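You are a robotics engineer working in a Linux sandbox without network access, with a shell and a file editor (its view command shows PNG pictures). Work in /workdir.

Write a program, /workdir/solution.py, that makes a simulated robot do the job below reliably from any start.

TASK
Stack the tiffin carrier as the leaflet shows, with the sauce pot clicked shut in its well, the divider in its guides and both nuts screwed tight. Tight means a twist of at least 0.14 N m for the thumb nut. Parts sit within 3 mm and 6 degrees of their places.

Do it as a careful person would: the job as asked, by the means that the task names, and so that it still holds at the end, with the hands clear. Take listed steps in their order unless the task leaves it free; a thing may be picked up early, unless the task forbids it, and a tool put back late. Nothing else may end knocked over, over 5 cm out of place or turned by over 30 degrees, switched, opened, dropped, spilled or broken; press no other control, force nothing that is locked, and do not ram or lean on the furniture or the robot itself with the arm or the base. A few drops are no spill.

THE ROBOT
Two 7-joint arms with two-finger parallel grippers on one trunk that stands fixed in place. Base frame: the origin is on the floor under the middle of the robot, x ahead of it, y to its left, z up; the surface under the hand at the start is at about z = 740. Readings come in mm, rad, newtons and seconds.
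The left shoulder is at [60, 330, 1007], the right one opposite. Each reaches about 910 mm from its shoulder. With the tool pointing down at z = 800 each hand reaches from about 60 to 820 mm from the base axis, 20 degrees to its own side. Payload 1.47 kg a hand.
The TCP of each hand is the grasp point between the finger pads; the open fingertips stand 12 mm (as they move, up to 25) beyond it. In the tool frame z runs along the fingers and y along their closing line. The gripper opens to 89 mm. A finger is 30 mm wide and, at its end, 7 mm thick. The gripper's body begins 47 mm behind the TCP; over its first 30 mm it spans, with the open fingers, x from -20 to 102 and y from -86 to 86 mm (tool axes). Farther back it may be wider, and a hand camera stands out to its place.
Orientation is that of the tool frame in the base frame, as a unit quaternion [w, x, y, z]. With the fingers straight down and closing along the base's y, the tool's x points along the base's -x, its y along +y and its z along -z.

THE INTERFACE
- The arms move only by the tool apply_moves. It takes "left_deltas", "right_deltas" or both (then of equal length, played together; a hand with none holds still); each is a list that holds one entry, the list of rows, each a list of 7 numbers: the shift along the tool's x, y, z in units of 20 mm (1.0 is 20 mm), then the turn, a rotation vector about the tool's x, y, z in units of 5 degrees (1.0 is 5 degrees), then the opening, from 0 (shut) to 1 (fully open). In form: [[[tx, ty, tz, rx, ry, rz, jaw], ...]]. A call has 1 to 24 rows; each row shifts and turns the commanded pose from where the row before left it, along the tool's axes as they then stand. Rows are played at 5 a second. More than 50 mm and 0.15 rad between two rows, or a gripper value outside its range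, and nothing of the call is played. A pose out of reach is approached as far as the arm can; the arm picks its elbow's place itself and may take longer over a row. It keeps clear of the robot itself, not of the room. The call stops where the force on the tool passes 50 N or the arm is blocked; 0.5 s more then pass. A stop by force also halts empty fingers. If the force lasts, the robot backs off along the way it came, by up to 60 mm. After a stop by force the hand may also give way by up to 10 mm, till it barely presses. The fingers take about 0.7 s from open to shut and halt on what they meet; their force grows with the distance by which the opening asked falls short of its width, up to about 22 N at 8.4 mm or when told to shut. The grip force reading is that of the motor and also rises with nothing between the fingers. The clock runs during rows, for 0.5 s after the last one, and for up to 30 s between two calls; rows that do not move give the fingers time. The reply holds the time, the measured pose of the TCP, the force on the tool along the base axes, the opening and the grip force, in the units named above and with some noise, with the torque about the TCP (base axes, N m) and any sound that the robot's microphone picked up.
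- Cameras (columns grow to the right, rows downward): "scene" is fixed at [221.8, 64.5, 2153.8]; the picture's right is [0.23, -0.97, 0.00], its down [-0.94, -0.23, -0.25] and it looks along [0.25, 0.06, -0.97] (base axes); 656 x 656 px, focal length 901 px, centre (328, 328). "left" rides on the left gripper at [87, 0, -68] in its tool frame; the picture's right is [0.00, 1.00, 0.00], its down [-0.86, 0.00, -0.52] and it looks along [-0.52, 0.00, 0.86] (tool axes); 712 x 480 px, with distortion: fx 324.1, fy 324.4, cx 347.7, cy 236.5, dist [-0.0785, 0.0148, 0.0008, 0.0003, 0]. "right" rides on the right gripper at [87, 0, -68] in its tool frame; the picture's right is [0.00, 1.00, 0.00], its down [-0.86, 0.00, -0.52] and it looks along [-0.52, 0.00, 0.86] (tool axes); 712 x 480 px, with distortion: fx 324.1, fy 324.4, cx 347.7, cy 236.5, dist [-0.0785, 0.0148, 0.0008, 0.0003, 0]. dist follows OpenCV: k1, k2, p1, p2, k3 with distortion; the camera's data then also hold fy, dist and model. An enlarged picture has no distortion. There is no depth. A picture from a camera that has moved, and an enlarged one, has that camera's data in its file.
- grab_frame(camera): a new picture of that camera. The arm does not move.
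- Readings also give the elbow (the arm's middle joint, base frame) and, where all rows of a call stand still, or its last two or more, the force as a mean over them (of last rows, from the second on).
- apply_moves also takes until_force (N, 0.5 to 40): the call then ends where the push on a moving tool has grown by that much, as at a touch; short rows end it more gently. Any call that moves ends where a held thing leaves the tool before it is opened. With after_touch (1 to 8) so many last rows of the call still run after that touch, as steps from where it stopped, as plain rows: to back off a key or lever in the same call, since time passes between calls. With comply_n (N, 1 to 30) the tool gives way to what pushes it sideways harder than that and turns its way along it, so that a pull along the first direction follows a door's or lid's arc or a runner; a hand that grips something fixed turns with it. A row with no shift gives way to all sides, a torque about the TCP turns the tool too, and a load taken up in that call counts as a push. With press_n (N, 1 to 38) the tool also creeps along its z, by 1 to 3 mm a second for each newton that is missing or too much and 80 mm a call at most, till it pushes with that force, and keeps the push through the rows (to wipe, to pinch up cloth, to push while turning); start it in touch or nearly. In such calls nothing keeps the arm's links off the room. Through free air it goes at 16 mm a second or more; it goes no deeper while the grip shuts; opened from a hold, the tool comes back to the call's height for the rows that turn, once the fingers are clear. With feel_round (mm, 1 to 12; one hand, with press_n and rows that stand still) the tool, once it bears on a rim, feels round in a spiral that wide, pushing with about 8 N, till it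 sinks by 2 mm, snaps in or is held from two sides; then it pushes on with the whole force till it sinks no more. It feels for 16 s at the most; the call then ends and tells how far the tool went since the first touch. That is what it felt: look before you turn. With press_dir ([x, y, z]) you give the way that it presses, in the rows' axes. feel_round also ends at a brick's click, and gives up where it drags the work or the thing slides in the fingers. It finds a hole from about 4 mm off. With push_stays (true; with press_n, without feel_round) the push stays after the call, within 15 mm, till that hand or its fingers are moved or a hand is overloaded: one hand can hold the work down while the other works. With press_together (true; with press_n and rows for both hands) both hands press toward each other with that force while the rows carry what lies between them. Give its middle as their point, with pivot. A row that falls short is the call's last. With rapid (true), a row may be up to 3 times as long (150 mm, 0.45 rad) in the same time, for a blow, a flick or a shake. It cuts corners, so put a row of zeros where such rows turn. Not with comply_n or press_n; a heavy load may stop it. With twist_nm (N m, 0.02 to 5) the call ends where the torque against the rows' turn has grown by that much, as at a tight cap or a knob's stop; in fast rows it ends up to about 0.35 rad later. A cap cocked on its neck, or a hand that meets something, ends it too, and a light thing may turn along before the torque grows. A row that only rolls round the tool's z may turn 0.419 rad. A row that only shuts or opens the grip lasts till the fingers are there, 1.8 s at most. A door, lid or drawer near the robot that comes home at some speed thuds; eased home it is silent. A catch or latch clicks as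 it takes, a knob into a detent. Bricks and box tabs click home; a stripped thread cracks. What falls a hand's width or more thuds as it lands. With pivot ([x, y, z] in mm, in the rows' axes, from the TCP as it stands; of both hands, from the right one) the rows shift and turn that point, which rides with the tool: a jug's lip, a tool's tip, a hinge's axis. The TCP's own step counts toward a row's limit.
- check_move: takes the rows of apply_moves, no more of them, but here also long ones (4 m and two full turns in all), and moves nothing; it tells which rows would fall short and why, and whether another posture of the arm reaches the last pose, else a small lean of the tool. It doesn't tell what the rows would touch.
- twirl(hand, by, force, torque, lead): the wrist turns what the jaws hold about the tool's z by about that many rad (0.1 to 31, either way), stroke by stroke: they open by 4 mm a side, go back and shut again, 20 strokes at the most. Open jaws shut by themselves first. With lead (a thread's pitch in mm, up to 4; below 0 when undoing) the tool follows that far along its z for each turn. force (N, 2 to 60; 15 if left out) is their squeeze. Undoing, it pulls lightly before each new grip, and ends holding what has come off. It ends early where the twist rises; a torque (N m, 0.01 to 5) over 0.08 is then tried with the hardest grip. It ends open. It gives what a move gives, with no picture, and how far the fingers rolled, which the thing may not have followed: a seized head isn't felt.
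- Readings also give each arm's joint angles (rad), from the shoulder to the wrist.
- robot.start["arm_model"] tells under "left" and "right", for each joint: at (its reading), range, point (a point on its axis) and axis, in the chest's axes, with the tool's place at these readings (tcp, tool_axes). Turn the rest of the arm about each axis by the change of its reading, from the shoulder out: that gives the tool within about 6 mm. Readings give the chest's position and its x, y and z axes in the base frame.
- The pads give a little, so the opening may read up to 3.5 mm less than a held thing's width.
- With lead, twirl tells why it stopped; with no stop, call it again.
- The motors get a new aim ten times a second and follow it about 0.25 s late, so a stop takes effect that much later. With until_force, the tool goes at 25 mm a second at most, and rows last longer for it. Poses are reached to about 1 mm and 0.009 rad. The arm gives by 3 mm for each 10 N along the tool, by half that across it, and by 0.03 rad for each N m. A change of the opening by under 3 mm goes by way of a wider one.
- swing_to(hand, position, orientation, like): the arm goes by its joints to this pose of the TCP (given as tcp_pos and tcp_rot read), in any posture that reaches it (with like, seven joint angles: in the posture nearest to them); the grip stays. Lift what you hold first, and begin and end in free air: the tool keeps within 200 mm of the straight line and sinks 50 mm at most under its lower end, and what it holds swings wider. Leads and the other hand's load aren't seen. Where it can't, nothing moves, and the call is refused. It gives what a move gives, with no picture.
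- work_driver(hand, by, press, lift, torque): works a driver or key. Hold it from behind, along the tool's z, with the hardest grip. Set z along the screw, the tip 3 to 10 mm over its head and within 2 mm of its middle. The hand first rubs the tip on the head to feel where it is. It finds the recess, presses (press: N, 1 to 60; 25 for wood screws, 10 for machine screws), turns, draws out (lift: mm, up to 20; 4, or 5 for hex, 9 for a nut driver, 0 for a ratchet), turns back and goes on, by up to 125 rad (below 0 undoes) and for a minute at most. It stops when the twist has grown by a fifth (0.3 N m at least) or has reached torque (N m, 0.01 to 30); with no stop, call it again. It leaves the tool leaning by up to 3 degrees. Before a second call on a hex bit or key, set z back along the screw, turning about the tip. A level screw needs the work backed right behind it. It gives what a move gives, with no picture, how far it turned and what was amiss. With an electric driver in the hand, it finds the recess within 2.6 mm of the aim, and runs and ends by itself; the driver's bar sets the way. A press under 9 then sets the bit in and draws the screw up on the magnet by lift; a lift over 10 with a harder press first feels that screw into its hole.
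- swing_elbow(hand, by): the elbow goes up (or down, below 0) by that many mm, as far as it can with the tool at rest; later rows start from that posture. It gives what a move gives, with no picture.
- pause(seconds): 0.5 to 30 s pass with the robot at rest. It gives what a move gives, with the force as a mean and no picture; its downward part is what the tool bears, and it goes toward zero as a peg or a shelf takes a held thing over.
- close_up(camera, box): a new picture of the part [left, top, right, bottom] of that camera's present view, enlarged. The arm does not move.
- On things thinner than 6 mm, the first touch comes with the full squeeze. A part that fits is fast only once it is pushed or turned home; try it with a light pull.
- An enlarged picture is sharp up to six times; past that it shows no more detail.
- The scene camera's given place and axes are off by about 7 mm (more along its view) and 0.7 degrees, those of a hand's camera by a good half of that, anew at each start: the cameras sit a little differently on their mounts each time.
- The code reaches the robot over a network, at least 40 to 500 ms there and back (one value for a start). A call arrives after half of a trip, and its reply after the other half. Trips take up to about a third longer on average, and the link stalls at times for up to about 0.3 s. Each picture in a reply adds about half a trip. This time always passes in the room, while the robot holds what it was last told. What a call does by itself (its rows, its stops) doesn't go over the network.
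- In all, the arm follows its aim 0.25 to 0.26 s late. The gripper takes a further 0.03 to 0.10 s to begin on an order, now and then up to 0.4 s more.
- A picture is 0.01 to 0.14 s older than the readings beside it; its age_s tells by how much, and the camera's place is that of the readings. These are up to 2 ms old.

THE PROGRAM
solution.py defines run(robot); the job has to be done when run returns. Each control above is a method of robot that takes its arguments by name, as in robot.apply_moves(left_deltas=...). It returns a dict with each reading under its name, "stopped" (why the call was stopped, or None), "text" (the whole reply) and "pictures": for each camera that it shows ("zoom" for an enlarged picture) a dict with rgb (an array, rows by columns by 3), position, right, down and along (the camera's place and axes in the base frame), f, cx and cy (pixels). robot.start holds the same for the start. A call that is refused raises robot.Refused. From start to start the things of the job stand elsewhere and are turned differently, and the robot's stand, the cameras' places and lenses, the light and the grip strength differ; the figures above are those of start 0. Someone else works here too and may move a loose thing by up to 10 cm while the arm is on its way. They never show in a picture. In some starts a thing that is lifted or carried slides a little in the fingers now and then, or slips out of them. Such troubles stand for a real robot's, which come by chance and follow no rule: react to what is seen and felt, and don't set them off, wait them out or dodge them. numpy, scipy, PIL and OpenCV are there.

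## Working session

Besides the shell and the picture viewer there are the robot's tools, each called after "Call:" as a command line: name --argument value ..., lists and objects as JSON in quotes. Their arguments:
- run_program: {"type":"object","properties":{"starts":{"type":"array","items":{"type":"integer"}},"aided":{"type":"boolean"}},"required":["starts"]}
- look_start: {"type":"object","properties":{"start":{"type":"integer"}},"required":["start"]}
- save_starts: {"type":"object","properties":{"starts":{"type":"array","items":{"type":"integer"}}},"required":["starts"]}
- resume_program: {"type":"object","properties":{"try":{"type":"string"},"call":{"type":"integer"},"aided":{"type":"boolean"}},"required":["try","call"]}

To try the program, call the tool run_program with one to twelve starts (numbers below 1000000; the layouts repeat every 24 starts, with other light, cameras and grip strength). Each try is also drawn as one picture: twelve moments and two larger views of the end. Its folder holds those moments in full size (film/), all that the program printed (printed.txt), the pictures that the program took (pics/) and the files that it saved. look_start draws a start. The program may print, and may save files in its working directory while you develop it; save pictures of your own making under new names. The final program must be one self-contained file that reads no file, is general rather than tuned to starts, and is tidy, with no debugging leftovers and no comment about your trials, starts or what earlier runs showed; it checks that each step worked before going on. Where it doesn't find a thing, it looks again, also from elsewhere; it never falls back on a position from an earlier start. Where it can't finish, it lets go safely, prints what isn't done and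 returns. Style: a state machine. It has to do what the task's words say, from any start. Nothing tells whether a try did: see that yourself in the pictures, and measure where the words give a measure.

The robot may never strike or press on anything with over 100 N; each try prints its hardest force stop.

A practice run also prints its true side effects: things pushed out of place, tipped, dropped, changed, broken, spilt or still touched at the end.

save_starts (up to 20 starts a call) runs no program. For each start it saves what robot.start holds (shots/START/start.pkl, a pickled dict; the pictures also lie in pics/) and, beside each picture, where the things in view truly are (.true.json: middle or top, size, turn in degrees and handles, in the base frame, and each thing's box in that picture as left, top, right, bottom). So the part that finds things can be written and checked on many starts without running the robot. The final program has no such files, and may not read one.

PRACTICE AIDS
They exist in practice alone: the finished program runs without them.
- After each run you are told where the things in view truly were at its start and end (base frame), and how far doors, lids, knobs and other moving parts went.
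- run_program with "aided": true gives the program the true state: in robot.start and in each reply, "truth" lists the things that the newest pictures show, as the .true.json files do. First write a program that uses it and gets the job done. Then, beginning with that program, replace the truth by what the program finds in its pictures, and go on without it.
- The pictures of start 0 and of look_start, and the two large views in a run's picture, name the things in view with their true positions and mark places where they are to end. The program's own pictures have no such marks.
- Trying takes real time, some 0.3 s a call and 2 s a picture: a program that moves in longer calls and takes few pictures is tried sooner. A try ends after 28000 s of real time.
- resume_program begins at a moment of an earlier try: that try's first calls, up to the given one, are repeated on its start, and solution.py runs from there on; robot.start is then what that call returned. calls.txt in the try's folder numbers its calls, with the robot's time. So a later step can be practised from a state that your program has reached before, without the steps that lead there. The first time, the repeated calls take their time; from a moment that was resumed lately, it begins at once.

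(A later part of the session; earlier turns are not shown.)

```bash
cd /workdir; cat dev/log.sh; W=200 dev/log.sh 24:60 840 1135 | grep -v "pause\|close_up" | cut -c1-190 | head -150
```

```text
#!/bin/bash
# log.sh RUN[:START] [FROM [TO]] : compact log
r=${1%%:*}; s=${1#*:}; [ "$s" = "$1" ] && s='*'
f=$(ls -d /workdir/runs/$(printf %03d $r)_start$s | head -1)/out.txt
awk -v a=${2:-0} -v b=${3:-99999} '{ if (match($0,/^  #[0-9]+/)) n=substr($0,4,RLENGTH-3)+0; if (n>=a && n<=b) print }' $f | grep -v -E "grab_frame|close_up" | cut -c1-${W:-230}
 FIT find_nut nut_edges #841 at [602.11 189.88 903.51] yaw 100.8 tilt 0.0 moved [-0.13  0.12  0.07] [0. 0. 0.] agree 0.97
  #842 1172s apply1 l [601.9, 188.6, 935.2] w30.4 F[-0.5, 0.0, -0.4] M[0.01, 0.03, 0.0]  
  #843 1174s apply6 l [602.0, 189.6, 934.7] w30.4 F[-0.7, 0.2, 0.3] M[0.01, -0.01, -0.02]  
  #844 1175s apply2 l [601.9, 189.4, 934.5] w24.8 F[0.1, 0.28, -0.02] M[0.02, -0.03, 0.01]  
  #845 1180s apply18 l [601.6, 190.0, 934.2] w24.8 F[0.4, 3.0, -0.5] M[0.01, 0.05, 0.02] {'twist_nm': 0.15} 
  #846 1181s apply2 l [601.8, 188.9, 935.3] w30.8 F[-0.28, 0.72, -0.38] M[0.02, 0.0, -0.04]  
 FIT find_nut nut_edges #848 at [601.59 189.55 903.22] yaw 100.8 tilt 0.0 moved [-0.52 -0.33  0.01] [0. 0. 0.] agree 0.97
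  #849 1184s apply6 l [602.5, 188.7, 936.0] w30.8 F[0.0, -0.8, -0.2] M[0.07, 0.01, -0.02]  
  #850 1185s apply2 l [602.2, 190.1, 935.3] w24.7 F[-0.81, 1.11, 0.51] M[0.02, -0.03, 0.02]  
  #851 1189s apply18 l [602.0, 189.9, 934.9] w24.7 F[1.1, 1.1, 0.5] M[0.04, 0.02, 0.02] {'twist_nm': 0.15} 
  #852 1190s apply2 l [602.0, 189.8, 934.9] w30.8 F[0.27, 0.1, 0.07] M[-0.01, -0.01, 0.0]  
 FIT find_nut nut_edges #854 at [602.01 189.91 902.65] yaw 100.8 tilt 0.0 moved [ 0.42  0.36 -0.26] [0. 0. 0.] agree 0.99
  #855 1194s apply7 l [602.8, 188.9, 935.7] w30.8 F[-0.1, 0.1, 0.5] M[0.04, -0.01, 0.0]  
  #856 1195s apply2 l [601.9, 189.8, 935.2] w24.7 F[-1.02, 1.2, 0.33] M[-0.02, -0.03, 0.02]  
  #857 1199s apply18 l [601.8, 189.3, 934.7] w24.3 F[-0.7, 1.5, -0.2] M[0.05, -0.01, -0.06] {'twist_nm': 0.15} 
  #858 1200s apply2 l [601.9, 189.4, 934.9] w30.6 F[0.02, 0.07, -0.13] M[0.01, 0.0, 0.04]  
 FIT find_nut nut_edges #860 at [601.61 189.77 902.41] yaw 100.8 tilt 0.0 moved [-0.4  -0.14  0.06] [0. 0. 0.] agree 1.00
  #861 1203s apply1 l [601.8, 189.3, 933.9] w30.6 F[0.3, -0.3, 0.3] M[-0.02, 0.0, -0.03]  
  #862 1205s apply7 l [601.9, 188.5, 934.1] w30.6 F[-0.1, -0.5, -0.1] M[0.01, -0.04, 0.02]  
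  #863 1206s apply2 l [601.4, 189.1, 933.6] w24.8 F[-1.04, 0.07, -0.07] M[0.0, 0.03, -0.02]  
  #864 1210s apply18 l [602.4, 190.5, 933.3] w24.8 F[-0.2, 3.5, 0.6] M[0.01, 0.0, 0.01] {'twist_nm': 0.15} 
  #865 1211s apply2 l [601.4, 189.2, 933.8] w31.1 F[-0.22, 0.52, 0.08] M[0.01, 0.04, 0.01]  
 FIT find_nut nut_edges #867 at [602.6  190.01 902.25] yaw 100.8 tilt 0.0 moved [0.99 0.25 0.14] [0. 0. 0.] agree 1.00
  #868 1215s apply7 l [601.7, 189.5, 933.6] w31.1 F[-0.3, -0.1, -0.6] M[-0.02, 0.03, -0.01]  
  #869 1216s apply2 l [602.3, 189.5, 934.2] w24.0 F[1.05, -0.24, 0.24] M[0.01, -0.02, 0.01]  
  #870 1220s apply18 l [602.1, 190.4, 934.0] w24.0 F[-0.1, 3.3, 0.4] M[0.07, 0.06, 0.04] {'twist_nm': 0.15} 
  #871 1221s apply2 l [601.6, 188.7, 933.5] w30.6 F[0.25, 0.56, -0.02] M[-0.01, -0.03, -0.01]  
 FIT find_nut nut_edges #873 at [602.31 189.91 901.58] yaw 100.8 tilt 0.0 moved [-0.29 -0.1  -0.37] [0. 0. 0.] agree 0.99
  #874 1224s apply7 l [601.7, 189.9, 934.4] w30.6 F[-0.1, 0.3, -0.5] M[0.01, -0.02, 0.0]  
  #875 1226s apply2 l [601.7, 189.2, 933.9] w24.7 F[0.77, 0.23, 0.27] M[0.01, -0.02, 0.0]  
  #876 1230s apply18 l [601.9, 190.8, 933.6] w24.7 F[0.6, 4.2, 0.4] M[0.01, 0.07, 0.01] {'twist_nm': 0.15} 
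  #877 1231s apply2 l [602.1, 189.3, 933.8] w31.3 F[0.18, 0.51, -0.14] M[0.03, -0.02, 0.0]  
 FIT find_nut nut_edges #879 at [602.67 190.11 901.2 ] yaw 100.8 tilt 0.0 moved [ 0.37  0.19 -0.08] [0. 0. 0.] agree 0.99
  #880 1233s apply1 l [601.9, 189.4, 932.8] w31.3 F[0.0, 0.5, -0.1] M[0.06, 0.0, -0.01]  
  #881 1235s apply6 l [602.3, 189.4, 932.3] w31.3 F[1.2, 0.3, -0.6] M[-0.03, 0.05, 0.02]  
  #882 1236s apply2 l [601.8, 189.6, 932.9] w24.6 F[0.69, -0.07, 0.16] M[-0.02, -0.05, -0.06]  
  #883 1240s apply18 l [602.0, 190.4, 932.4] w24.6 F[-0.1, 3.6, 0.4] M[0.02, 0.07, 0.02] {'twist_nm': 0.15} 
  #884 1242s apply2 l [601.8, 189.1, 932.3] w30.3 F[0.26, 0.9, 0.07] M[0.01, 0.01, 0.02]  
 FIT find_nut nut_edges #886 at [602.34 190.14 900.97] yaw 100.8 tilt 0.0 moved [-0.33  0.03  0.07] [0. 0. 0.] agree 1.00
  #887 1245s apply7 l [601.6, 188.7, 932.5] w30.3 F[1.0, 0.4, 0.4] M[0.04, -0.02, -0.02]  
  #888 1246s apply2 l [601.9, 189.1, 932.7] w24.7 F[0.57, 0.15, 0.4] M[0.03, -0.01, 0.03]  
  #889 1250s apply18 l [602.2, 191.5, 932.3] w24.7 F[1.0, 4.3, -0.7] M[0.08, 0.1, 0.03] {'twist_nm': 0.15} 
   miss [ 0.33  2.11 -0.25]
  #890 1252s apply2 l [602.2, 191.5, 932.2] w30.8 F[-0.01, 0.25, 0.04] M[-0.03, 0.03, 0.0]  
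   miss [ 0.31  1.96 -0.33]
 FIT find_nut nut_edges #892 at [603.04 190.48 900.54] yaw 100.8 tilt 0.0 moved [ 0.7   0.34 -0.12] [0. 0. 0.] agree 1.00
  #893 1255s apply7 l [601.8, 188.7, 932.3] w30.8 F[0.2, 1.1, 0.5] M[-0.05, 0.02, 0.01]  
  #894 1256s apply2 l [602.1, 188.6, 932.3] w24.8 F[1.0, -0.11, 0.12] M[-0.03, -0.09, 0.01]  
  #895 1261s apply18 l [601.9, 191.9, 931.9] w24.2 F[-0.3, 3.1, -0.1] M[0.1, 0.03, 0.02] {'twist_nm': 0.15} 
   miss [-0.03  2.5  -0.55]
  #896 1262s apply2 l [601.9, 189.1, 932.8] w30.5 F[-0.34, 0.59, -0.26] M[0.05, -0.01, 0.01]  
 FIT find_nut nut_edges #898 at [602.44 190.5  900.3 ] yaw 100.8 tilt 0.0 moved [-0.61  0.03  0.06] [0. 0. 0.] agree 0.99
  #899 1264s apply1 l [601.9, 189.1, 931.7] w30.5 F[-0.3, 1.0, 0.7] M[0.01, -0.01, 0.01]  
  #900 1266s apply7 l [601.8, 190.1, 930.9] w30.5 F[0.2, 0.5, 0.2] M[-0.02, 0.02, 0.03]  
  #901 1267s apply2 l [601.9, 189.8, 930.9] w24.9 F[0.33, 0.22, 0.27] M[-0.01, -0.01, 0.02]  
  #902 1269s apply18 l [601.3, 189.7, 930.8] w24.9 F[0.2, -0.2, 0.1] M[0.05, 0.03, -0.1] {'twist_nm': 0.15} stopped in row 6: the torque grew by the amount asked; the commanded pose is now t
  #903 1270s apply2 l [601.3, 189.7, 930.9] w30.7 F[-0.16, 0.07, 0.14] M[0.0, 0.01, 0.0]  
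 FIT find_nut nut_edges #905 at [601.94 190.53 899.93] yaw 100.8 tilt 0.0 moved [-0.5   0.03 -0.07] [0. 0. 0.] agree 1.00
  #906 1272s apply2 l [602.2, 189.8, 930.7] w31.1 F[-0.1, 1.1, 0.5] M[0.01, 0.01, -0.01]  
  #907 1273s apply2 l [602.0, 190.0, 930.9] w24.8 F[-0.23, 0.12, 0.59] M[0.0, 0.01, 0.05]  
== state_tighten step 9 call 907 real 2226
  #908 1274s apply2 l [602.0, 189.8, 930.9] w24.8 F[0.3, -1.1, -1.1] M[-0.02, 0.01, 0.13]  
 TWIST 0.125
  #913 1280s apply2 l [601.8, 189.6, 930.9] w24.8 F[-0.7, 0.5, 1.3] M[0.0, -0.01, 0.12]  
 TWIST 0.058
  #918 1285s apply2 l [601.9, 189.9, 930.9] w24.8 F[-0.3, 0.1, 0.0] M[0.02, -0.01, 0.04]  
 TWIST 0.030
  #923 1290s apply2 l [601.9, 190.1, 930.9] w24.6 F[1.7, 0.0, 0.8] M[0.0, -0.02, 0.07]  
 TWIST 0.025
  #928 1295s apply2 l [601.4, 189.6, 930.9] w24.0 F[0.4, -0.5, -0.1] M[0.01, -0.03, 0.17]  
 TWIST 0.098
  #933 1301s apply2 l [601.5, 189.9, 930.9] w24.3 F[0.0, -0.5, 0.2] M[-0.02, 0.01, 0.23]  
 TWIST 0.123
  #938 1306s apply2 l [601.4, 189.9, 930.9] w24.3 F[0.0, -0.1, 0.4] M[0.07, 0.05, 0.23]  
 TWIST 0.140
  #943 1311s apply2 l [601.5, 190.1, 930.8] w24.3 F[0.2, 0.5, -1.3] M[0.02, -0.01, 0.28]  
 TWIST 0.152
  #948 1316s apply2 l [601.5, 190.0, 930.8] w25.2 F[0.4, 1.0, -0.1] M[0.08, 0.06, 0.14]  
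 TWIST 0.115
  #953 1322s apply2 l [601.6, 190.1, 930.8] w25.2 F[0.2, 0.1, 0.0] M[0.04, 0.01, 0.15]  
 TWIST 0.120
  #958 1327s apply2 l [601.4, 190.1, 930.7] w25.2 F[0.2, -0.4, -0.4] M[0.01, 0.02, 0.12]  
 TWIST 0.068
  #963 1332s apply2 l [601.8, 190.3, 930.7] w25.2 F[-0.9, 0.6, -0.4] M[0.02, 0.02, 0.05]  
 TWIST 0.033
  #968 1338s apply2 l [602.0, 190.4, 930.7] w24.4 F[0.6, -0.7, 0.1] M[-0.01, -0.01, 0.0]  
 TWIST -0.013
  #973 1343s apply2 l [602.0, 190.4, 930.7] w24.4 F[-0.8, 2.1, 0.0] M[0.05, 0.06, 0.2]  
 TWIST 0.155
  #978 1348s apply2 l [601.7, 190.1, 930.7] w25.0 F[-1.8, 1.6, 0.5] M[0.0, 0.0, 0.19]  
 TWIST 0.143
  #983 1353s apply2 l [601.6, 190.2, 930.6] w25.0 F[-0.1, -0.1, -1.0] M[0.04, -0.01, 0.19]  
 TWIST 0.148
  #988 1358s apply2 l [601.9, 190.3, 930.6] w25.0 F[0.8, 0.7, 0.6] M[0.0, 0.01, 0.1]  
 TWIST 0.115
  #993 1364s apply2 l [601.5, 190.4, 930.6] w25.0 F[-1.2, 1.1, 0.1] M[0.05, 0.06, 0.11]  
 TWIST 0.055
  #998 1369s apply2 l [601.4, 190.3, 930.8] w25.0 F[1.3, 1.4, -0.1] M[0.03, -0.04, 0.06]  
 TWIST 0.017
  #1003 1374s apply2 l [601.7, 190.4, 930.7] w24.4 F[0.4, 3.9, 0.2] M[0.08, 0.0, 0.16]  
 TWIST 0.075
  #1008 1380s apply2 l [601.5, 189.4, 930.8] w30.5 F[0.15, 0.65, 0.13] M[0.02, -0.01, 0.0]  
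 FIT find_nut nut_edges #1010 at [602.29 190.21 900.17] yaw 100.8 tilt 0.0 moved [ 0.35 -0.32  0.97] [0. 0. 0.] agree 0.99
!! TROUBLE state_tighten the nut has taken a twist of only 0.15 N m
TIGHTEN: the nut has taken a twist of only 0.15 N m
== state_retake step 9 call 1010 real 2447
  #1011 1382s apply2 l [601.5, 189.5, 930.8] w32.5 F[0.09, 0.23, 0.27] M[-0.01, -0.02, 0.01]  
  #1012 1384s apply4 l [600.7, 189.6, 1025.3] w32.5 F[-0.3, 0.2, 0.7] M[-0.01, 0.01, 0.0]  
  #1013 1385s swing l [602.1, 189.6, 1025.6] w32.5 F[0.0, 0.5, -0.1] M[0.01, -0.02, 0.01]  
  #1014 1386s apply3 l [602.8, 191.6, 966.1] w32.5 F[0.1, 0.2, 1.2] M[-0.03, 0.01, 0.02]  
 FIT find_nut nut_edges #1016 at [602.53 190.35 899.94] yaw 100.8 tilt 0.0 moved [ 0.24  0.13 -2.61] [0. 0. 0.] agree 0.97
  #1017 1391s apply12 l [602.4, 190.2, 930.4] w32.5 F[-0.1, 0.9, 0.1] M[-0.02, 0.03, -0.02] {'until_force': 4} 
  #1018 1392s apply2 l [602.3, 190.1, 930.3] w24.9 F[0.14, -0.08, -0.06] M[-0.02, -0.02, 0.05]  
 FIT read_hold nut_edges #1020 at [602.54 190.21 899.99] yaw 100.9 tilt 0.0 moved [-0.05 -0.07  0.72] [0.06 0.38 0.  ] agree 0.96
 FIT read_hold nut_edges #1020 at [602.54 190.21 899.99] yaw 100.9 tilt 0.0 moved [-0.05 -0.07  0.72] [0.06 0.38 0.  ] agree 0.96
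!! slid nut RETAKE [-0.  -0.1 -0.7] [-0.4 -0.1  0. ]
== state_screw step 9 call 1020 real 2461
   height 0.5 tilt 0.3 (state_screw)
  #1021 1394s apply9 l [602.3, 190.1, 930.3] w24.9 F[-0.2, 0.6, 0.4] M[0.0, 0.04, -0.05] {'twist_nm': 0.15} stopped in row 2: the torque grew by the amount asked; the commanded pose is now t
  #1022 1396s apply2 l [602.3, 190.1, 930.2] w30.5 F[-0.07, 0.06, -0.1] M[-0.03, -0.02, 0.01]  
 FIT find_nut nut_edges #1024 at [602.57 190.21 899.99] yaw 100.8 tilt 0.0 moved [ 0.04 -0.13  0.57] [0. 0. 0.] agree 0.98
  #1025 1398s apply4 l [603.0, 190.1, 931.2] w30.5 F[0.1, -0.4, -0.6] M[0.0, -0.02, 0.0]  
  #1026 1399s apply2 l [602.3, 190.4, 931.0] w24.6 F[0.65, 0.01, -0.21] M[0.01, 0.0, 0.01]  
== state_tighten step 9 call 1026 real 2471
  #1027 1400s apply2 l [602.3, 190.4, 931.0] w24.6 F[-0.6, -0.9, 2.6] M[0.01, 0.03, 0.18]  
 TWIST 0.120
  #1032 1406s apply2 l [602.3, 190.5, 930.9] w24.8 F[0.9, -0.2, -0.2] M[0.02, -0.01, 0.19]  
 TWIST 0.158
  #1037 1411s apply2 l [602.4, 190.4, 930.8] w24.8 F[-0.8, -0.4, 0.1] M[0.03, 0.01, 0.14]  
 TWIST 0.143
  #1042 1416s apply2 l [602.3, 190.1, 930.8] w24.8 F[-0.5, -0.2, 0.2] M[0.04, -0.01, 0.11]  
 TWIST 0.085
  #1047 1421s apply2 l [602.5, 190.5, 930.8] w24.8 F[2.2, 0.5, -0.4] M[0.03, 0.0, 0.05]  
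 TWIST 0.043
  #1052 1427s apply2 l [602.1, 190.3, 930.8] w24.4 F[0.0, 0.0, 0.0] M[0.01, -0.02, 0.04]  
 TWIST -0.060
  #1057 1432s apply2 l [602.3, 190.6, 930.8] w24.1 F[-1.8, 1.9, 0.3] M[0.03, 0.05, 0.12]  
 TWIST 0.068
  #1062 1437s apply2 l [602.1, 190.1, 930.8] w24.3 F[-0.9, -0.6, -0.1] M[0.01, 0.01, 0.22]  
 TWIST 0.180
  #1067 1442s apply2 l [602.7, 190.6, 930.8] w24.7 F[1.1, -0.8, 0.1] M[-0.02, 0.0, 0.16]  
 TWIST 0.133
  #1072 1448s apply2 l [602.0, 190.1, 930.7] w24.7 F[-0.8, -0.8, 1.3] M[0.03, 0.03, 0.13]  
 TWIST 0.060
  #1077 1453s apply2 l [602.5, 190.4, 930.7] w24.7 F[0.5, -0.5, 0.0] M[-0.03, 0.0, 0.1]  
 TWIST 0.095
  #1082 1458s apply2 l [602.6, 190.5, 930.7] w24.7 F[-0.3, -0.2, -0.7] M[0.01, 0.01, 0.04]  
 TWIST 0.025
  #1087 1464s apply2 l [602.1, 190.2, 930.7] w24.5 F[-0.3, 0.0, -0.2] M[-0.05, 0.01, 0.06]  
 TWIST 0.020
```

View /workdir/runs/024_start68/film.png

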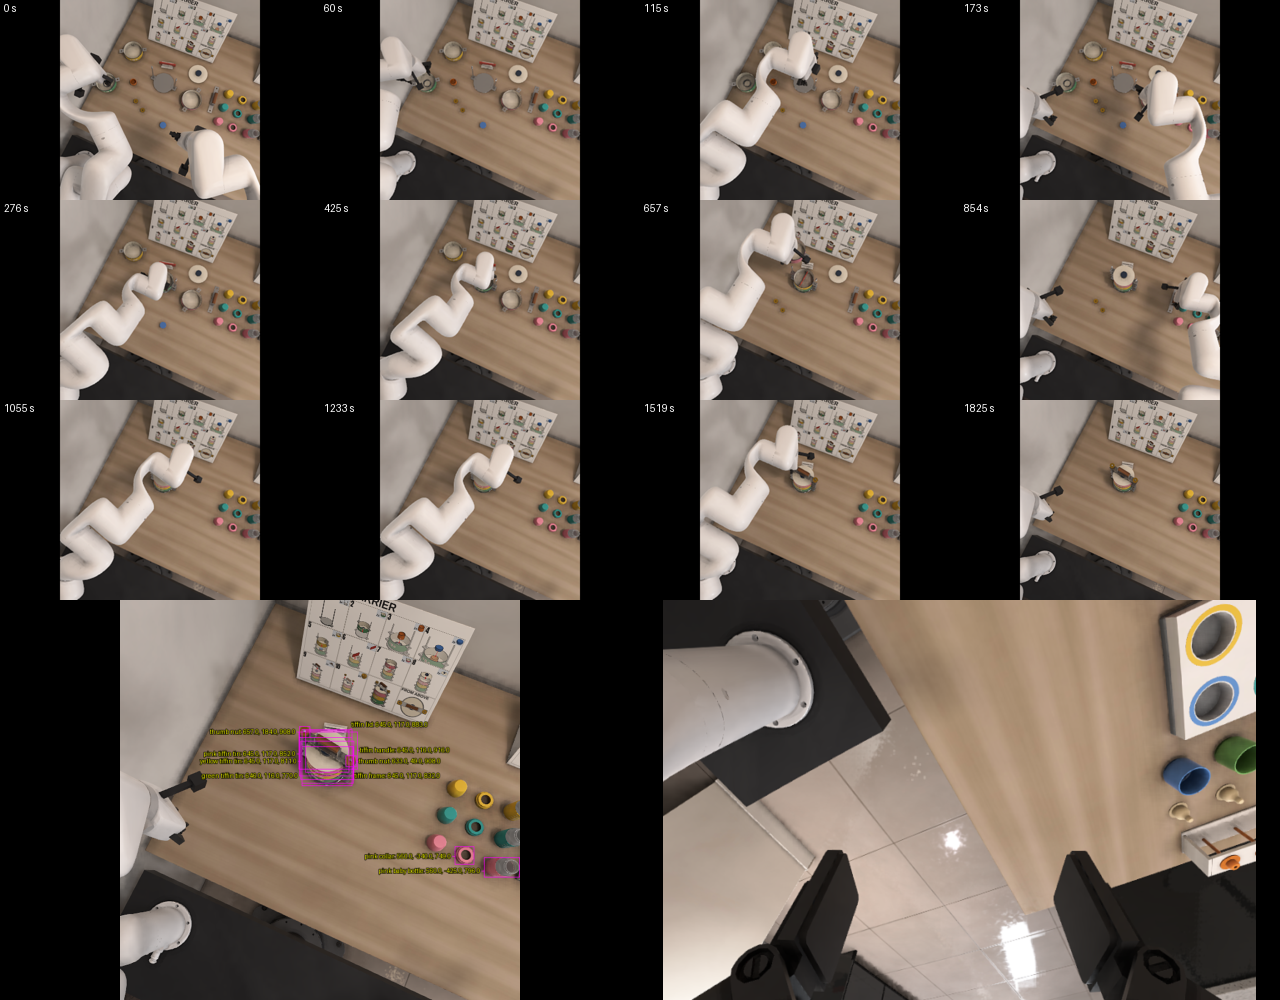

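```bash
cd /workdir; cat > dev/tw.py <<'E'
import re,glob,sys,numpy as np
np.set_printoptions(precision=2,suppress=True,linewidth=220)
for d in sorted(glob.glob(f'runs/{sys.argv[1]}*')):
    on=False; incs=[]
    for l in open(d+'/out.txt').readlines()+['== end']:
        if l.startswith('=='):
            if on and incs:
                a=np.array([i for i in incs if len(i)==5]); f=lambda m:f'{m.max():.3f}@{np.argmax(m>0.21) if m.max()>0.21 else "-"}'
                print(d[5:],len(a),'p1-4',f(a[:,1:].mean(1)),'m,p1,p2',f(a[:,:3].mean(1)),'m,p1',f(a[:,:2].mean(1)),'decay',a[a.mean(1)>0.13].mean(0))
            on='state_tighten' in l; incs=[]
        m=re.match(r'  #\d+ \d+s (\w+) l .* M\[([^\]]*)\]',l)
        if on and m:
            v=float(m.group(2).split(',')[2])
            if m.group(1)=='pause' and incs: incs[-1].append(v)
            else: incs.append([v])
E
python3 dev/tw.py 024; for s in 60 62 63 66 68; do echo $s; grep -E "FIT (state_align|measure|fit_level) (posts|carrier_edges|frame_edges)|^== state_(screw|tighten)" runs/024_start$s/out.txt | cut -c1-100; done
```

```text
024_start56 3 p1-4 0.222@2 m,p1,p2 0.237@1 m,p1 0.225@1 decay [0.23 0.2  0.23 0.18 0.17]
024_start56 6 p1-4 0.225@5 m,p1,p2 0.270@5 m,p1 0.315@3 decay [0.25 0.21 0.15 0.15 0.13]
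024_start58 3 p1-4 0.228@2 m,p1,p2 0.267@0 m,p1 0.260@0 decay [0.26 0.21 0.23 0.2  0.17]
024_start58 4 p1-4 0.215@3 m,p1,p2 0.247@2 m,p1 0.250@0 decay [0.22 0.22 0.17 0.14 0.15]
024_start59 3 p1-4 0.232@2 m,p1,p2 0.283@1 m,p1 0.315@1 decay [0.26 0.23 0.2  0.19 0.19]
024_start59 3 p1-4 0.225@2 m,p1,p2 0.243@0 m,p1 0.230@0 decay [0.23 0.22 0.25 0.18 0.2 ]
024_start60 18 p1-4 0.225@17 m,p1,p2 0.237@2 m,p1 0.250@1 decay [0.2  0.18 0.15 0.14 0.13]
024_start60 20 p1-4 0.155@- m,p1,p2 0.220@7 m,p1 0.240@7 decay [0.22 0.18 0.14 0.13 0.13]
024_start60 20 p1-4 0.180@- m,p1,p2 0.210@- m,p1 0.235@7 decay [0.19 0.16 0.15 0.13 0.13]
024_start62 5 p1-4 0.253@4 m,p1,p2 0.293@3 m,p1 0.315@3 decay [0.27 0.24 0.19 0.14 0.15]
024_start62 7 p1-4 0.263@6 m,p1,p2 0.263@0 m,p1 0.305@0 decay [0.23 0.2  0.18 0.17 0.16]
024_start63 13 p1-4 0.255@12 m,p1,p2 0.280@4 m,p1 0.285@4 decay [0.24 0.23 0.17 0.16 0.14]
024_start63 20 p1-4 0.200@- m,p1,p2 0.247@0 m,p1 0.240@0 decay [0.21 0.18 0.19 0.16 0.16]
024_start65 5 p1-4 0.263@4 m,p1,p2 0.300@3 m,p1 0.300@3 decay [0.26 0.19 0.2  0.18 0.16]
024_start65 8 p1-4 0.232@7 m,p1,p2 0.280@7 m,p1 0.320@1 decay [0.25 0.18 0.16 0.17 0.16]
024_start66 8 p1-4 0.223@7 m,p1,p2 0.240@7 m,p1 0.235@5 decay [0.23 0.2  0.16 0.14 0.14]
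024_start66 15 p1-4 0.212@14 m,p1,p2 0.253@6 m,p1 0.265@5 decay [0.23 0.22 0.18 0.16 0.16]
024_start67 9 p1-4 0.220@8 m,p1,p2 0.233@8 m,p1 0.220@0 decay [0.2  0.17 0.16 0.13 0.15]
024_start67 5 p1-4 0.237@4 m,p1,p2 0.250@2 m,p1 0.270@2 decay [0.24 0.2  0.19 0.15 0.16]
024_start68 20 p1-4 0.188@- m,p1,p2 0.217@4 m,p1 0.220@3 decay [0.21 0.15 0.16 0.14 0.14]
024_start68 20 p1-4 0.235@19 m,p1,p2 0.267@12 m,p1 0.290@12 decay [0.22 0.19 0.17 0.16 0.14]
024_start69 20 p1-4 0.200@- m,p1,p2 0.240@3 m,p1 0.260@2 decay [0.23 0.18 0.17 0.15 0.14]
024_start69 11 p1-4 0.238@10 m,p1,p2 0.267@4 m,p1 0.285@2 decay [0.22 0.2  0.17 0.15 0.16]
024_start70 3 p1-4 0.215@2 m,p1,p2 0.223@1 m,p1 0.220@1 decay [0.21 0.2  0.23 0.18 0.17]
024_start70 1 p1-4 0.212@0 m,p1,p2 0.247@0 m,p1 0.240@0 decay [0.27 0.21 0.26 0.22 0.16]
60
 FIT fit_level frame_edges #19 at [614.18 115.67 740.  ] yaw 102.0 tilt 0.0 moved [-0.32 -0.33  0.  
 FIT fit_level carrier_edges #102 at [618.03 120.95 740.  ] yaw 101.6 tilt 0.0 moved [0.53 0.45 0.  
 FIT state_align posts #138 at [618.3  121.21 740.  ] yaw 101.7 tilt 0.0 moved [0.28 0.26 0.  ] [0. 
 FIT state_align posts #268 at [617.95 121.29 740.  ] yaw 101.4 tilt 0.0 moved [-0.35  0.07  0.  ] [
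 FIT state_align posts #356 at [618.27 121.51 740.  ] yaw 101.6 tilt 0.0 moved [0.32 0.22 0.  ] [0. 
 FIT state_align posts #507 at [617.94 121.42 740.  ] yaw 101.5 tilt 0.0 moved [-0.33 -0.09  0.  ] [
 FIT state_align posts #551 at [618.32 121.37 740.  ] yaw 101.5 tilt 0.0 moved [ 0.38 -0.04  0.  ] [
== state_screw step 8 call 560 real 1250
== state_tighten step 8 call 666 real 1648
 FIT fit_level carrier_edges #767 at [614.99 120.59 740.  ] yaw 100.8 tilt 0.0 moved [ 2.15 -0.85  0
 FIT state_align posts #791 at [614.92 121.2  740.  ] yaw 100.8 tilt 0.0 moved [-0.07  0.62  0.  ] [
== state_screw step 9 call 800 real 1943
== state_tighten step 9 call 907 real 2226
== state_screw step 9 call 1020 real 2461
== state_tighten step 9 call 1026 real 2471
62
 FIT fit_level frame_edges #18 at [609.3 128.6 740. ] yaw 87.1 tilt 0.0 moved [0.8 0.6 0. ] [ 0.    
 FIT fit_level carrier_edges #100 at [609.19 135.6  740.  ] yaw 86.8 tilt 0.0 moved [-0.81  0.1   0.
 FIT state_align posts #130 at [609.61 135.65 740.  ] yaw 86.9 tilt 0.0 moved [0.43 0.06 0.  ] [0.  
 FIT state_align posts #266 at [609.5  135.54 740.  ] yaw 87.0 tilt 0.0 moved [-0.12 -0.12  0.  ] [0
 FIT state_align posts #360 at [608.09 135.93 740.  ] yaw 87.5 tilt 0.0 moved [-1.4   0.39  0.  ] [0
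 FIT state_align posts #513 at [607.82 135.77 740.  ] yaw 87.6 tilt 0.0 moved [-0.28 -0.16  0.  ] [0
 FIT state_align posts #557 at [608.31 136.08 740.  ] yaw 87.6 tilt 0.0 moved [0.5  0.31 0.  ] [0. 0
== state_screw step 8 call 566 real 1456
== state_tighten step 8 call 672 real 1959
 FIT fit_level carrier_edges #709 at [605.17 132.82 740.  ] yaw 87.2 tilt 0.0 moved [-0.92 -1.09  0.
 FIT state_align posts #733 at [605.66 134.78 740.  ] yaw 87.2 tilt 0.0 moved [0.49 1.95 0.  ] [0. 0
== state_screw step 9 call 742 real 2144
== state_tighten step 9 call 848 real 2555
63
 FIT fit_level frame_edges #18 at [626.15 160.47 740.  ] yaw 89.3 tilt 0.0 moved [1.15 0.47 0.  ] [ 
 FIT fit_level carrier_edges #143 at [627.59 162.67 740.  ] yaw 88.9 tilt 0.0 moved [ 1.09 -0.33  0.
 FIT state_align posts #172 at [627.98 163.04 740.  ] yaw 88.7 tilt 0.0 moved [0.39 0.37 0.  ] [ 0. 
 FIT state_align posts #307 at [628.39 163.29 740.  ] yaw 88.4 tilt 0.0 moved [0.41 0.26 0.  ] [ 0. 
 FIT state_align posts #401 at [628.41 164.12 740.  ] yaw 88.4 tilt 0.0 moved [0.02 0.83 0.  ] [ 0. 
 FIT state_align posts #523 at [628.87 163.28 740.  ] yaw 88.3 tilt 0.0 moved [ 0.46 -0.84  0.  ] [ 
 FIT state_align posts #567 at [629.33 163.23 740.  ] yaw 88.3 tilt 0.0 moved [ 0.46 -0.05  0.  ] [0
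== state_screw step 8 call 576 real 1421
== state_tighten step 8 call 683 real 1920
 FIT fit_level carrier_edges #759 at [625.86 163.05 740.  ] yaw 86.8 tilt 0.0 moved [0.4  0.69 0.  ]
 FIT state_align posts #817 at [626.49 162.38 740.  ] yaw 86.8 tilt 0.0 moved [ 0.64 -0.67  0.  ] [0
== state_screw step 9 call 826 real 2317
== state_tighten step 9 call 933 real 2783
66
 FIT fit_level frame_edges #19 at [612.73 142.9  740.  ] yaw 84.3 tilt 0.0 moved [ 1.23 -0.1   0.  ]
 FIT fit_level carrier_edges #105 at [614.63 145.11 740.  ] yaw 84.5 tilt 0.0 moved [0.13 0.61 0.  ]
 FIT state_align posts #135 at [614.29 145.28 740.  ] yaw 84.6 tilt 0.0 moved [-0.33  0.18  0.  ] [0
 FIT state_align posts #265 at [614.62 144.86 740.  ] yaw 84.5 tilt 0.0 moved [ 0.33 -0.43  0.  ] [ 
 FIT state_align posts #355 at [614.51 145.2  740.  ] yaw 84.6 tilt 0.0 moved [-0.11  0.34  0.  ] [0
 FIT state_align posts #472 at [614.65 144.74 740.  ] yaw 84.7 tilt 0.0 moved [ 0.14 -0.46  0.  ] [0
 FIT state_align posts #516 at [614.49 144.77 740.  ] yaw 84.7 tilt 0.0 moved [-0.16  0.03  0.  ] [0
== state_screw step 8 call 525 real 1265
== state_tighten step 8 call 630 real 1844
 FIT fit_level carrier_edges #681 at [612.64 142.79 740.  ] yaw 85.2 tilt 0.0 moved [ 0.17 -0.84  0.
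 FIT state_align posts #705 at [611.75 143.24 740.  ] yaw 85.2 tilt 0.0 moved [-0.89  0.45  0.  ] [0
== state_screw step 9 call 714 real 2056
== state_tighten step 9 call 821 real 2485
68
 FIT fit_level frame_edges #16 at [647.26 111.05 740.  ] yaw 85.8 tilt 0.0 moved [-0.24  1.05  0.  ]
 FIT fit_level carrier_edges #95 at [644.82 114.42 740.  ] yaw 85.2 tilt 0.0 moved [ 0.32 -0.08  0. 
 FIT state_align posts #127 at [645.07 114.43 740.  ] yaw 85.3 tilt 0.0 moved [0.26 0.01 0.  ] [0.  
 FIT state_align posts #271 at [645.18 113.16 740.  ] yaw 85.0 tilt 0.0 moved [ 0.11 -1.27  0.  ] [ 
 FIT state_align posts #365 at [644.6  114.05 740.  ] yaw 85.5 tilt 0.0 moved [-0.58  0.89  0.  ] [0
 FIT fit_level carrier_edges #512 at [644.16 114.62 740.  ] yaw 85.0 tilt 0.0 moved [ 1.16 -0.38  0.
 FIT state_align posts #541 at [644.9  114.05 740.  ] yaw 85.1 tilt 0.0 moved [ 0.74 -0.57  0.  ] [0
 FIT state_align posts #584 at [645.1  113.78 740.  ] yaw 85.1 tilt 0.0 moved [ 0.2  -0.26  0.  ] [0
== state_screw step 8 call 593 real 1523
== state_tighten step 8 call 699 real 2036
 FIT fit_level carrier_edges #811 at [642.99 117.06 740.  ] yaw 81.6 tilt 0.0 moved [-0.8   0.05  0.
 FIT state_align posts #835 at [641.63 117.03 740.  ] yaw 81.6 tilt 0.0 moved [-1.36 -0.03  0.  ] [0
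== state_screw step 9 call 844 real 2551
== state_tighten step 9 call 950 real 3000
```

```bash
cd /workdir; W=210 dev/log.sh 24:58 165 275 | grep -v "pause" | sed 's/ M\[[^]]*\]//'
```

```text
 FIT fit_level pot_edges #165 at [380.61 266.98 740.  ] yaw 180.0 tilt 0.0 moved [ 0.86 -1.52  0.  ] [0. 0. 0.] agree 0.98
== state_pick step 1 call 165 real 425
 PICK left lean 0 skew 0 at [380.61 266.98 774.49] heading 30 gap 69.9 relay None
  #166 256s apply2 l [358.7, 271.6, 1018.0] w53.7 F[-0.02, 0.07, 0.21]  
  #167 256s apply1 l [358.6, 271.6, 1025.0] w53.7 F[0.6, 0.0, -0.1]  
  #168 258s swing l [381.4, 267.3, 1025.3] w53.7 F[0.1, 0.1, -0.8]  
  #169 260s apply8 l [379.3, 267.3, 828.9] w53.7 F[0.1, 0.0, 0.7]  
 FIT fit_level pot_edges #171 at [380.42 267.29 740.  ] yaw 180.0 tilt 0.0 moved [-0.19  0.32  0.  ] [0. 0. 0.] agree 0.95
  #172 262s apply2 l [380.7, 266.5, 809.5] w53.7 F[-0.6, 0.4, -0.7]  
  #173 265s apply8 l [380.2, 266.3, 773.6] w53.7 F[-0.8, 0.8, 0.2] {'until_force': 6} 
  #174 266s apply2 l [380.4, 266.3, 773.7] w36.0 F[-0.02, 0.03, 0.01]  
 FIT fit_level pot_edges #176 at [380.52 266.16 740.  ] yaw 180.0 tilt 0.0 moved [ 0.11 -1.14  0.  ] [0. 0. 0.] agree 0.93
 FIT read_hold pot_edges #176 at [379.53 265.67 739.22] yaw 180.0 tilt 0.9 moved [-1.   -0.49 -0.78] [ 0.23 -0.86 -0.  ] agree 0.96
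  #177 269s apply4 l [380.3, 266.7, 799.6] w36.0 F[-0.1, 0.1, -0.6]  
== state_align step 1 call 177 real 444
  #178 271s apply9 l [379.6, 267.1, 1025.2] w36.0 F[0.6, -0.4, -1.4]  
  #179 274s swing l [641.2, 169.9, 1025.0] w35.2 F[1.2, -1.0, 0.2]  
  #180 275s apply3 l [641.4, 169.9, 972.9] w35.2 F[-0.6, -0.1, -0.3]  
 FIT read_hold pot_edges #182 at [640.1  170.67 942.33] yaw 125.0 tilt 1.2 moved [-0.06  0.02  4.01] [-0.06 -0.1   0.  ] agree 0.99
 FIT read_hold pot_edges #182 at [640.1  170.67 942.33] yaw 125.0 tilt 1.2 moved [-0.06  0.02  4.01] [-0.06 -0.1   0.  ] agree 0.99
!! slid sauce pot ALIGN [-0.   0.1 -4. ] [ 0.1 -0.1  0. ]
 FIT state_align tin_edges #183 at [640.72 170.01 748.  ] yaw 95.5 tilt 0.0 moved [ 0.05 -0.12  0.  ] [0.   0.   0.23] agree 0.79
  #184 278s apply1 l [641.5, 170.7, 968.4] w35.2 F[0.7, 0.4, 0.5]  
== state_enter step 1 call 184 real 463
  #185 281s apply13 l [640.0, 169.7, 796.5] w35.2 F[-0.7, 0.2, 1.2]  
 FIT read_hold pot_edges #187 at [638.86 169.86 766.61] yaw 125.6 tilt 0.8 moved [-0.01  0.06 -0.01] [-0.05 -0.1  -0.  ] agree 0.97
 FIT read_hold pot_edges #187 at [638.86 169.86 766.62] yaw 125.6 tilt 0.8 moved [-0.    0.06 -0.01] [-0.05 -0.09 -0.  ] agree 0.97
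== state_seat step 1 call 187 real 471
   height 15.4 tilt 0.1 (state_seat)
  #188 283s apply1 l [640.0, 169.6, 797.0] w35.2 F[0.4, 0.0, -0.2] {'until_force': 3} 
  #189 287s apply23 l [642.4, 169.9, 784.7] w35.2 F[0.0, -0.5, 0.5] {'until_force': 3.0} stopped in row 16: TOUCH 
 FIT read_hold pot_edges #191 at [639.58 170.79 753.05] yaw 125.6 tilt 2.0 moved [-1.69  0.69 -1.27] [ 0.79 -0.93 -0.  ] agree 0.96
 FIT read_hold pot_edges #191 at [643.09 169.42 755.71] yaw 125.6 tilt 0.5 moved [ 1.82 -0.68  1.39] [-0.72  0.92  0.01] agree 0.88
   height 3.1 tilt 0.1 (state_seat)
  #192 293s apply24 l [642.0, 170.1, 784.8] w35.2 F[-0.7, -0.9, 0.1] {'press_n': 2} 
  #193 295s apply11 l [642.1, 170.1, 784.7] w35.2 F[0.3, -0.1, 0.5] {'until_force': 3.0} stopped in row 3: TOUCH 
 FIT read_hold pot_edges #195 at [640.86 170.22 754.17] yaw 125.6 tilt 0.9 moved [-0.21 -0.17 -0.05] [0.38 0.08 0.01] agree 0.96
 FIT read_hold pot_edges #195 at [640.87 170.21 754.18] yaw 125.6 tilt 0.9 moved [-0.2  -0.18 -0.04] [0.38 0.08 0.01] agree 0.96
   height 3.0 tilt 0.1 (state_seat)
   height 3.0 tilt 0.1 (state_seat)
  #196 297s apply4 l [641.0, 170.1, 786.7] w35.2 F[-0.2, -0.2, -1.3] {'until_force': 3} 
  #197 299s apply14 l [641.4, 170.1, 784.5] w35.2 F[0.1, -0.4, 1.2] {'until_force': 3.0} stopped in row 6: TOUCH 
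 FIT read_hold pot_edges #199 at [641.26 169.85 754.78] yaw 125.6 tilt 0.1 moved [ 1.   -0.44  0.76] [-0.31  0.6   0.  ] agree 1.00
 FIT read_hold pot_edges #199 at [641.26 169.88 754.76] yaw 125.6 tilt 0.2 moved [ 0.99 -0.42  0.74] [-0.34  0.57  0.  ] agree 0.98
   height 2.8 tilt 0.1 (state_seat)
  #200 306s apply24 l [641.1, 169.3, 784.7] w35.2 F[0.4, -0.5, 0.5] {'press_n': 2} 
  #201 307s apply11 l [640.4, 169.9, 784.6] w35.2 F[-0.4, -0.3, 1.3] {'until_force': 3.0} stopped in row 3: TOUCH 
 FIT read_hold pot_edges #203 at [640.09 169.74 754.61] yaw 125.4 tilt 0.6 moved [ 0.66 -0.29  0.49] [-0.21  0.4   0.  ] agree 0.97
 FIT read_hold pot_edges #203 at [640.09 169.74 754.62] yaw 125.4 tilt 0.6 moved [ 0.66 -0.29  0.49] [-0.21  0.4   0.  ] agree 0.97
   height 2.9 tilt 0.1 (state_seat)
!! TROUBLE state_seat the sauce pot does not go down to its seat
SEAT: the sauce pot does not go down to its seat
== state_recover step 1 call 203 real 525
  #204 314s apply24 l [641.4, 170.9, 899.5] w35.2 F[0.1, 0.3, -0.4] {'until_force': 10, 'comply_n': 2} 
  #205 316s apply7 l [641.2, 170.2, 933.2] w35.2 F[0.6, 0.1, 0.0] {'until_force': 10, 'comply_n': 2} 
  #206 317s apply4 l [642.1, 171.2, 1026.4] w35.2 F[-0.5, 0.3, 0.3]  
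== state_find_carrier step 1 call 206 real 540
  #207 319s swing l [615.8, 352.9, 1025.3] w35.2 F[0.0, -0.7, -0.4]  
  #208 320s apply2 l [615.7, 352.9, 991.9] w35.2 F[1.6, 0.6, -0.2]  
 FIT fit_level carrier_edges #211 at [643.63 169.1  740.  ] yaw 95.9 tilt 0.0 moved [0.13 0.1  0.  ] [ 0.    0.   -0.06] agree 0.88
== state_align step 1 call 211 real 552
  #212 323s apply2 l [615.7, 352.3, 1024.4] w35.2 F[0.1, 0.2, 0.0]  
  #213 325s swing l [644.2, 169.6, 1025.0] w35.2 F[0.8, 0.3, -0.5]  
  #214 326s apply3 l [642.8, 170.1, 966.6] w35.2 F[-0.6, -0.6, 0.6]  
 FIT read_hold pot_edges #216 at [639.42 171.63 939.31] yaw 125.2 tilt 0.8 moved [-2.36  1.07  2.99] [0.03 0.05 0.  ] agree 1.00
 FIT read_hold pot_edges #216 at [639.42 171.63 939.31] yaw 125.2 tilt 0.8 moved [-2.36  1.07  2.99] [0.03 0.05 0.  ] agree 1.00
!! slid sauce pot ALIGN [-2.6 -0.  -3. ] [-0.1  0.  -0. ]
 FIT state_align tin_edges #217 at [642.32 169.44 748.  ] yaw 96.0 tilt 0.0 moved [-1.17 -0.18  0.  ] [0.   0.   0.76] agree 0.79
  #218 329s apply1 l [644.3, 169.4, 964.4] w35.2 F[0.4, 0.5, 0.6]  
== state_enter step 1 call 218 real 568
  #219 332s apply13 l [644.8, 167.9, 793.7] w35.2 F[0.1, -0.3, -0.5]  
 FIT read_hold pot_edges #221 at [641.31 169.19 766.31] yaw 126.0 tilt 0.9 moved [0.01 0.01 0.  ] [ 0.05 -0.06 -0.  ] agree 0.97
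 FIT read_hold pot_edges #221 at [641.32 169.19 766.32] yaw 126.0 tilt 0.8 moved [0.02 0.01 0.01] [ 0.04 -0.06 -0.  ] agree 0.95
== state_seat step 1 call 221 real 577
   height 15.1 tilt 0.1 (state_seat)
  #222 334s apply1 l [644.8, 167.9, 793.8] w35.2 F[-0.4, -0.7, 0.6] {'until_force': 3} 
  #223 337s apply23 l [645.0, 168.6, 784.6] w35.2 F[0.3, 0.3, -0.1] {'until_force': 3.0} stopped in row 12: TOUCH 
 FIT read_hold pot_edges #225 at [641.48 169.81 757.12] yaw 126.0 tilt 0.8 moved [-0.02 -0.07  0.02] [ 0.12 -0.01  0.01] agree 1.00
 FIT read_hold pot_edges #225 at [641.48 169.81 757.12] yaw 126.0 tilt 0.8 moved [-0.02 -0.07  0.01] [ 0.11 -0.01  0.01] agree 1.00
   height 5.9 tilt 0.1 (state_seat)
  #226 344s apply24 l [645.4, 168.5, 784.6] w35.2 F[0.8, 0.0, 2.5] {'press_n': 2} 
  #227 345s apply14 l [644.9, 169.1, 784.6] w35.2 F[0.6, -1.6, 1.0] {'until_force': 3.0} stopped in row 4: TOUCH 
 FIT read_hold pot_edges #229 at [641.31 170.51 757.02] yaw 126.0 tilt 1.0 moved [-0.09  0.12 -0.09] [-0.05 -0.21 -0.01] agree 0.98
 FIT read_hold pot_edges #229 at [641.31 170.5  757.02] yaw 126.0 tilt 1.0 moved [-0.09  0.12 -0.09] [-0.04 -0.21 -0.01] agree 0.98
   height 5.9 tilt 0.1 (state_seat)
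   height 5.9 tilt 0.1 (state_seat)
  #230 347s apply1 l [644.0, 169.2, 784.5] w35.2 F[-0.5, -0.2, -1.0] {'until_force': 3} 
  #231 348s apply14 l [644.7, 169.2, 784.5] w35.2 F[0.3, 0.0, 0.6] {'until_force': 3.0} stopped in row 4: TOUCH 
 FIT read_hold pot_edges #233 at [639.78 170.62 756.89] yaw 126.0 tilt 1.3 moved [-0.11 -0.06 -0.04] [0.22 0.01 0.02] agree 0.98
 FIT read_hold pot_edges #233 at [645.35 167.97 761.08] yaw 125.9 tilt 2.0 moved [ 5.46 -2.71  4.15] [-1.54  2.79 -0.02] agree 0.98
   height 5.7 tilt 0.4 (state_seat)
  #234 355s apply24 l [644.0, 168.5, 784.6] w35.2 F[0.9, -0.4, 2.7] {'press_n': 2} 
  #235 356s apply14 l [643.9, 168.6, 784.6] w35.2 F[0.2, 0.3, 2.1] {'until_force': 3.0} stopped in row 3: TOUCH 
 FIT read_hold pot_edges #237 at [643.   168.45 759.3 ] yaw 126.0 tilt 0.5 moved [ 2.8  -1.53  2.16] [-0.58  1.62  0.01] agree 0.98
 FIT read_hold pot_edges #237 at [643.   168.45 759.3 ] yaw 126.0 tilt 0.5 moved [ 2.8  -1.53  2.16] [-0.58  1.62  0.01] agree 0.98
   height 5.9 tilt 0.4 (state_seat)
!! TROUBLE state_seat the sauce pot does not go down to its seat
SEAT: the sauce pot does not go down to its seat
== state_recover step 1 call 237 real 628
  #238 363s apply24 l [644.0, 169.3, 904.8] w35.2 F[-0.5, 1.0, -0.6] {'until_force': 10, 'comply_n': 2} 
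  #239 365s apply6 l [644.3, 168.8, 934.8] w35.2 F[0.1, -0.4, 0.6] {'until_force': 10, 'comply_n': 2} 
  #240 366s apply4 l [644.2, 169.0, 1025.1] w35.2 F[0.3, -0.5, -0.3]  
== state_set_down step 1 call 240 real 644
  #241 370s swing l [382.4, 261.9, 1024.3] w35.2 F[-0.1, 0.0, -0.1]  
  #242 372s apply8 l [382.3, 263.0, 827.6] w35.2 F[-0.6, -0.3, 1.0]  
 FIT read_hold pot_edges #244 at [378.98 261.15 800.29] yaw 180.0 tilt 0.8 moved [-0.01  0.01 -0.02] [-0.05 -0.03  0.  ] agree 1.00
 FIT read_hold pot_edges #244 at [378.98 261.15 800.29] yaw 180.0 tilt 0.8 moved [-0.    0.01 -0.01] [-0.05 -0.02  0.  ] agree 1.00
  #245 376s apply11 l [382.3, 262.1, 774.7] w35.2 F[0.3, 0.0, 0.4] {'until_force': 5} 
  #246 378s apply13 l [381.9, 261.5, 766.6] w35.2 F[-0.3, 0.3, 0.4] {'until_force': 2.5, 'comply_n': 2} stopped in row 11: TOUCH 
   height -0.1 tilt 0.1 (ease_down)
  #247 380s apply2 l [381.7, 261.7, 766.5] w53.7 F[0.04, -0.18, 0.02]  
  #248 382s apply4 l [381.1, 260.9, 810.9] w53.7 F[-0.3, -0.4, -0.6]  
== state_find_part step 1 call 248 real 665
  #249 385s apply9 l [382.0, 261.2, 1024.1] w53.7 F[-0.5, -0.2, -0.3]  
  #250 386s apply2 l [382.1, 261.2, 1024.1] w88.5 F[-0.09, 0.26, 0.05]  
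  #251 388s swing l [351.0, 265.9, 1024.6] w88.5 F[0.4, 0.1, 0.6]  
  #252 389s apply1 l [350.9, 266.3, 1017.1] w88.5 F[0.2, -0.2, 0.4]  
 SPOT #254 sauce pot: [380. 260.]
 FIT fit_level pot_edges #255 at [380.34 260.31 740.  ] yaw 90.0 tilt 0.0 moved [0.59 0.56 0.  ] [0. 0. 0.] agree 0.98
== state_pick step 1 call 255 real 677
 PICK left lean 0 skew 0 at [380.34 260.31 774.49] heading 30 gap 61.9 relay None
  #256 392s apply2 l [350.8, 266.3, 1017.2] w53.9 F[-0.19, 0.08, -0.14]  
  #257 393s apply1 l [350.4, 266.4, 1024.7] w53.9 F[0.6, -0.8, -0.4]  
  #258 394s swing l [380.5, 260.3, 1025.1] w53.9 F[-0.7, 0.3, 0.3]  
  #259 397s apply8 l [380.0, 260.3, 829.8] w53.9 F[-0.5, -0.2, 0.2]  
 FIT fit_level pot_edges #261 at [380.24 260.71 740.  ] yaw 90.0 tilt 0.0 moved [-0.11  0.4   0.  ] [0. 0. 0.] agree 0.98
  #262 399s apply2 l [379.8, 260.5, 809.5] w53.9 F[0.1, -0.3, 0.3]  
  #263 401s apply8 l [381.1, 260.9, 773.7] w53.9 F[-0.1, -0.3, 0.3] {'until_force': 6} 
  #264 402s apply2 l [380.9, 260.7, 773.6] w35.2 F[0.05, -0.06, 0.49]  
 FIT fit_level pot_edges #266 at [380.28 260.06 740.  ] yaw 90.0 tilt 0.0 moved [ 0.05 -0.66  0.  ] [0. 0. 0.] agree 0.91
 FIT read_hold pot_edges #266 at [379.14 259.53 739.1 ] yaw 90.0 tilt 1.0 moved [-1.14 -0.53 -0.9 ] [ 0.99  0.17 -0.  ] agree 0.97
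  #267 405s apply4 l [380.3, 260.7, 799.0] w35.2 F[0.0, 0.5, 0.0]  
== state_align step 1 call 267 real 695
  #268 408s apply9 l [380.3, 262.7, 1023.1] w35.2 F[0.6, -0.4, 0.0]  
   miss [ 0.   2.  -0.9]
  #269 410s swing l [644.6, 169.6, 1024.4] w35.2 F[-0.2, 0.2, 0.6]  
  #270 412s apply3 l [644.5, 169.7, 970.7] w35.2 F[-0.1, -0.5, -0.5]  
 FIT read_hold pot_edges #272 at [642.47 170.58 936.3 ] yaw 35.4 tilt 1.1 moved [ 0.02 -0.03 -0.01] [-0.03  0.06 -0.  ] agree 0.97
 FIT read_hold pot_edges #272 at [642.47 170.58 936.3 ] yaw 35.4 tilt 1.1 moved [ 0.02 -0.03 -0.  ] [-0.03  0.06 -0.  ] agree 0.97
 FIT state_align tin_edges #273 at [641.6  169.82 748.  ] yaw 96.2 tilt 0.0 moved [-1.89  0.2   0.  ] [0.   0.   0.96] agree 0.82
  #274 414s apply1 l [642.3, 170.1, 971.1] w35.2 F[-0.2, -0.5, -0.1]  
== state_enter step 1 call 274 real 715
  #275 417s apply13 l [643.4, 170.6, 800.2] w35.2 F[-0.8, 0.2, -0.3]  
```

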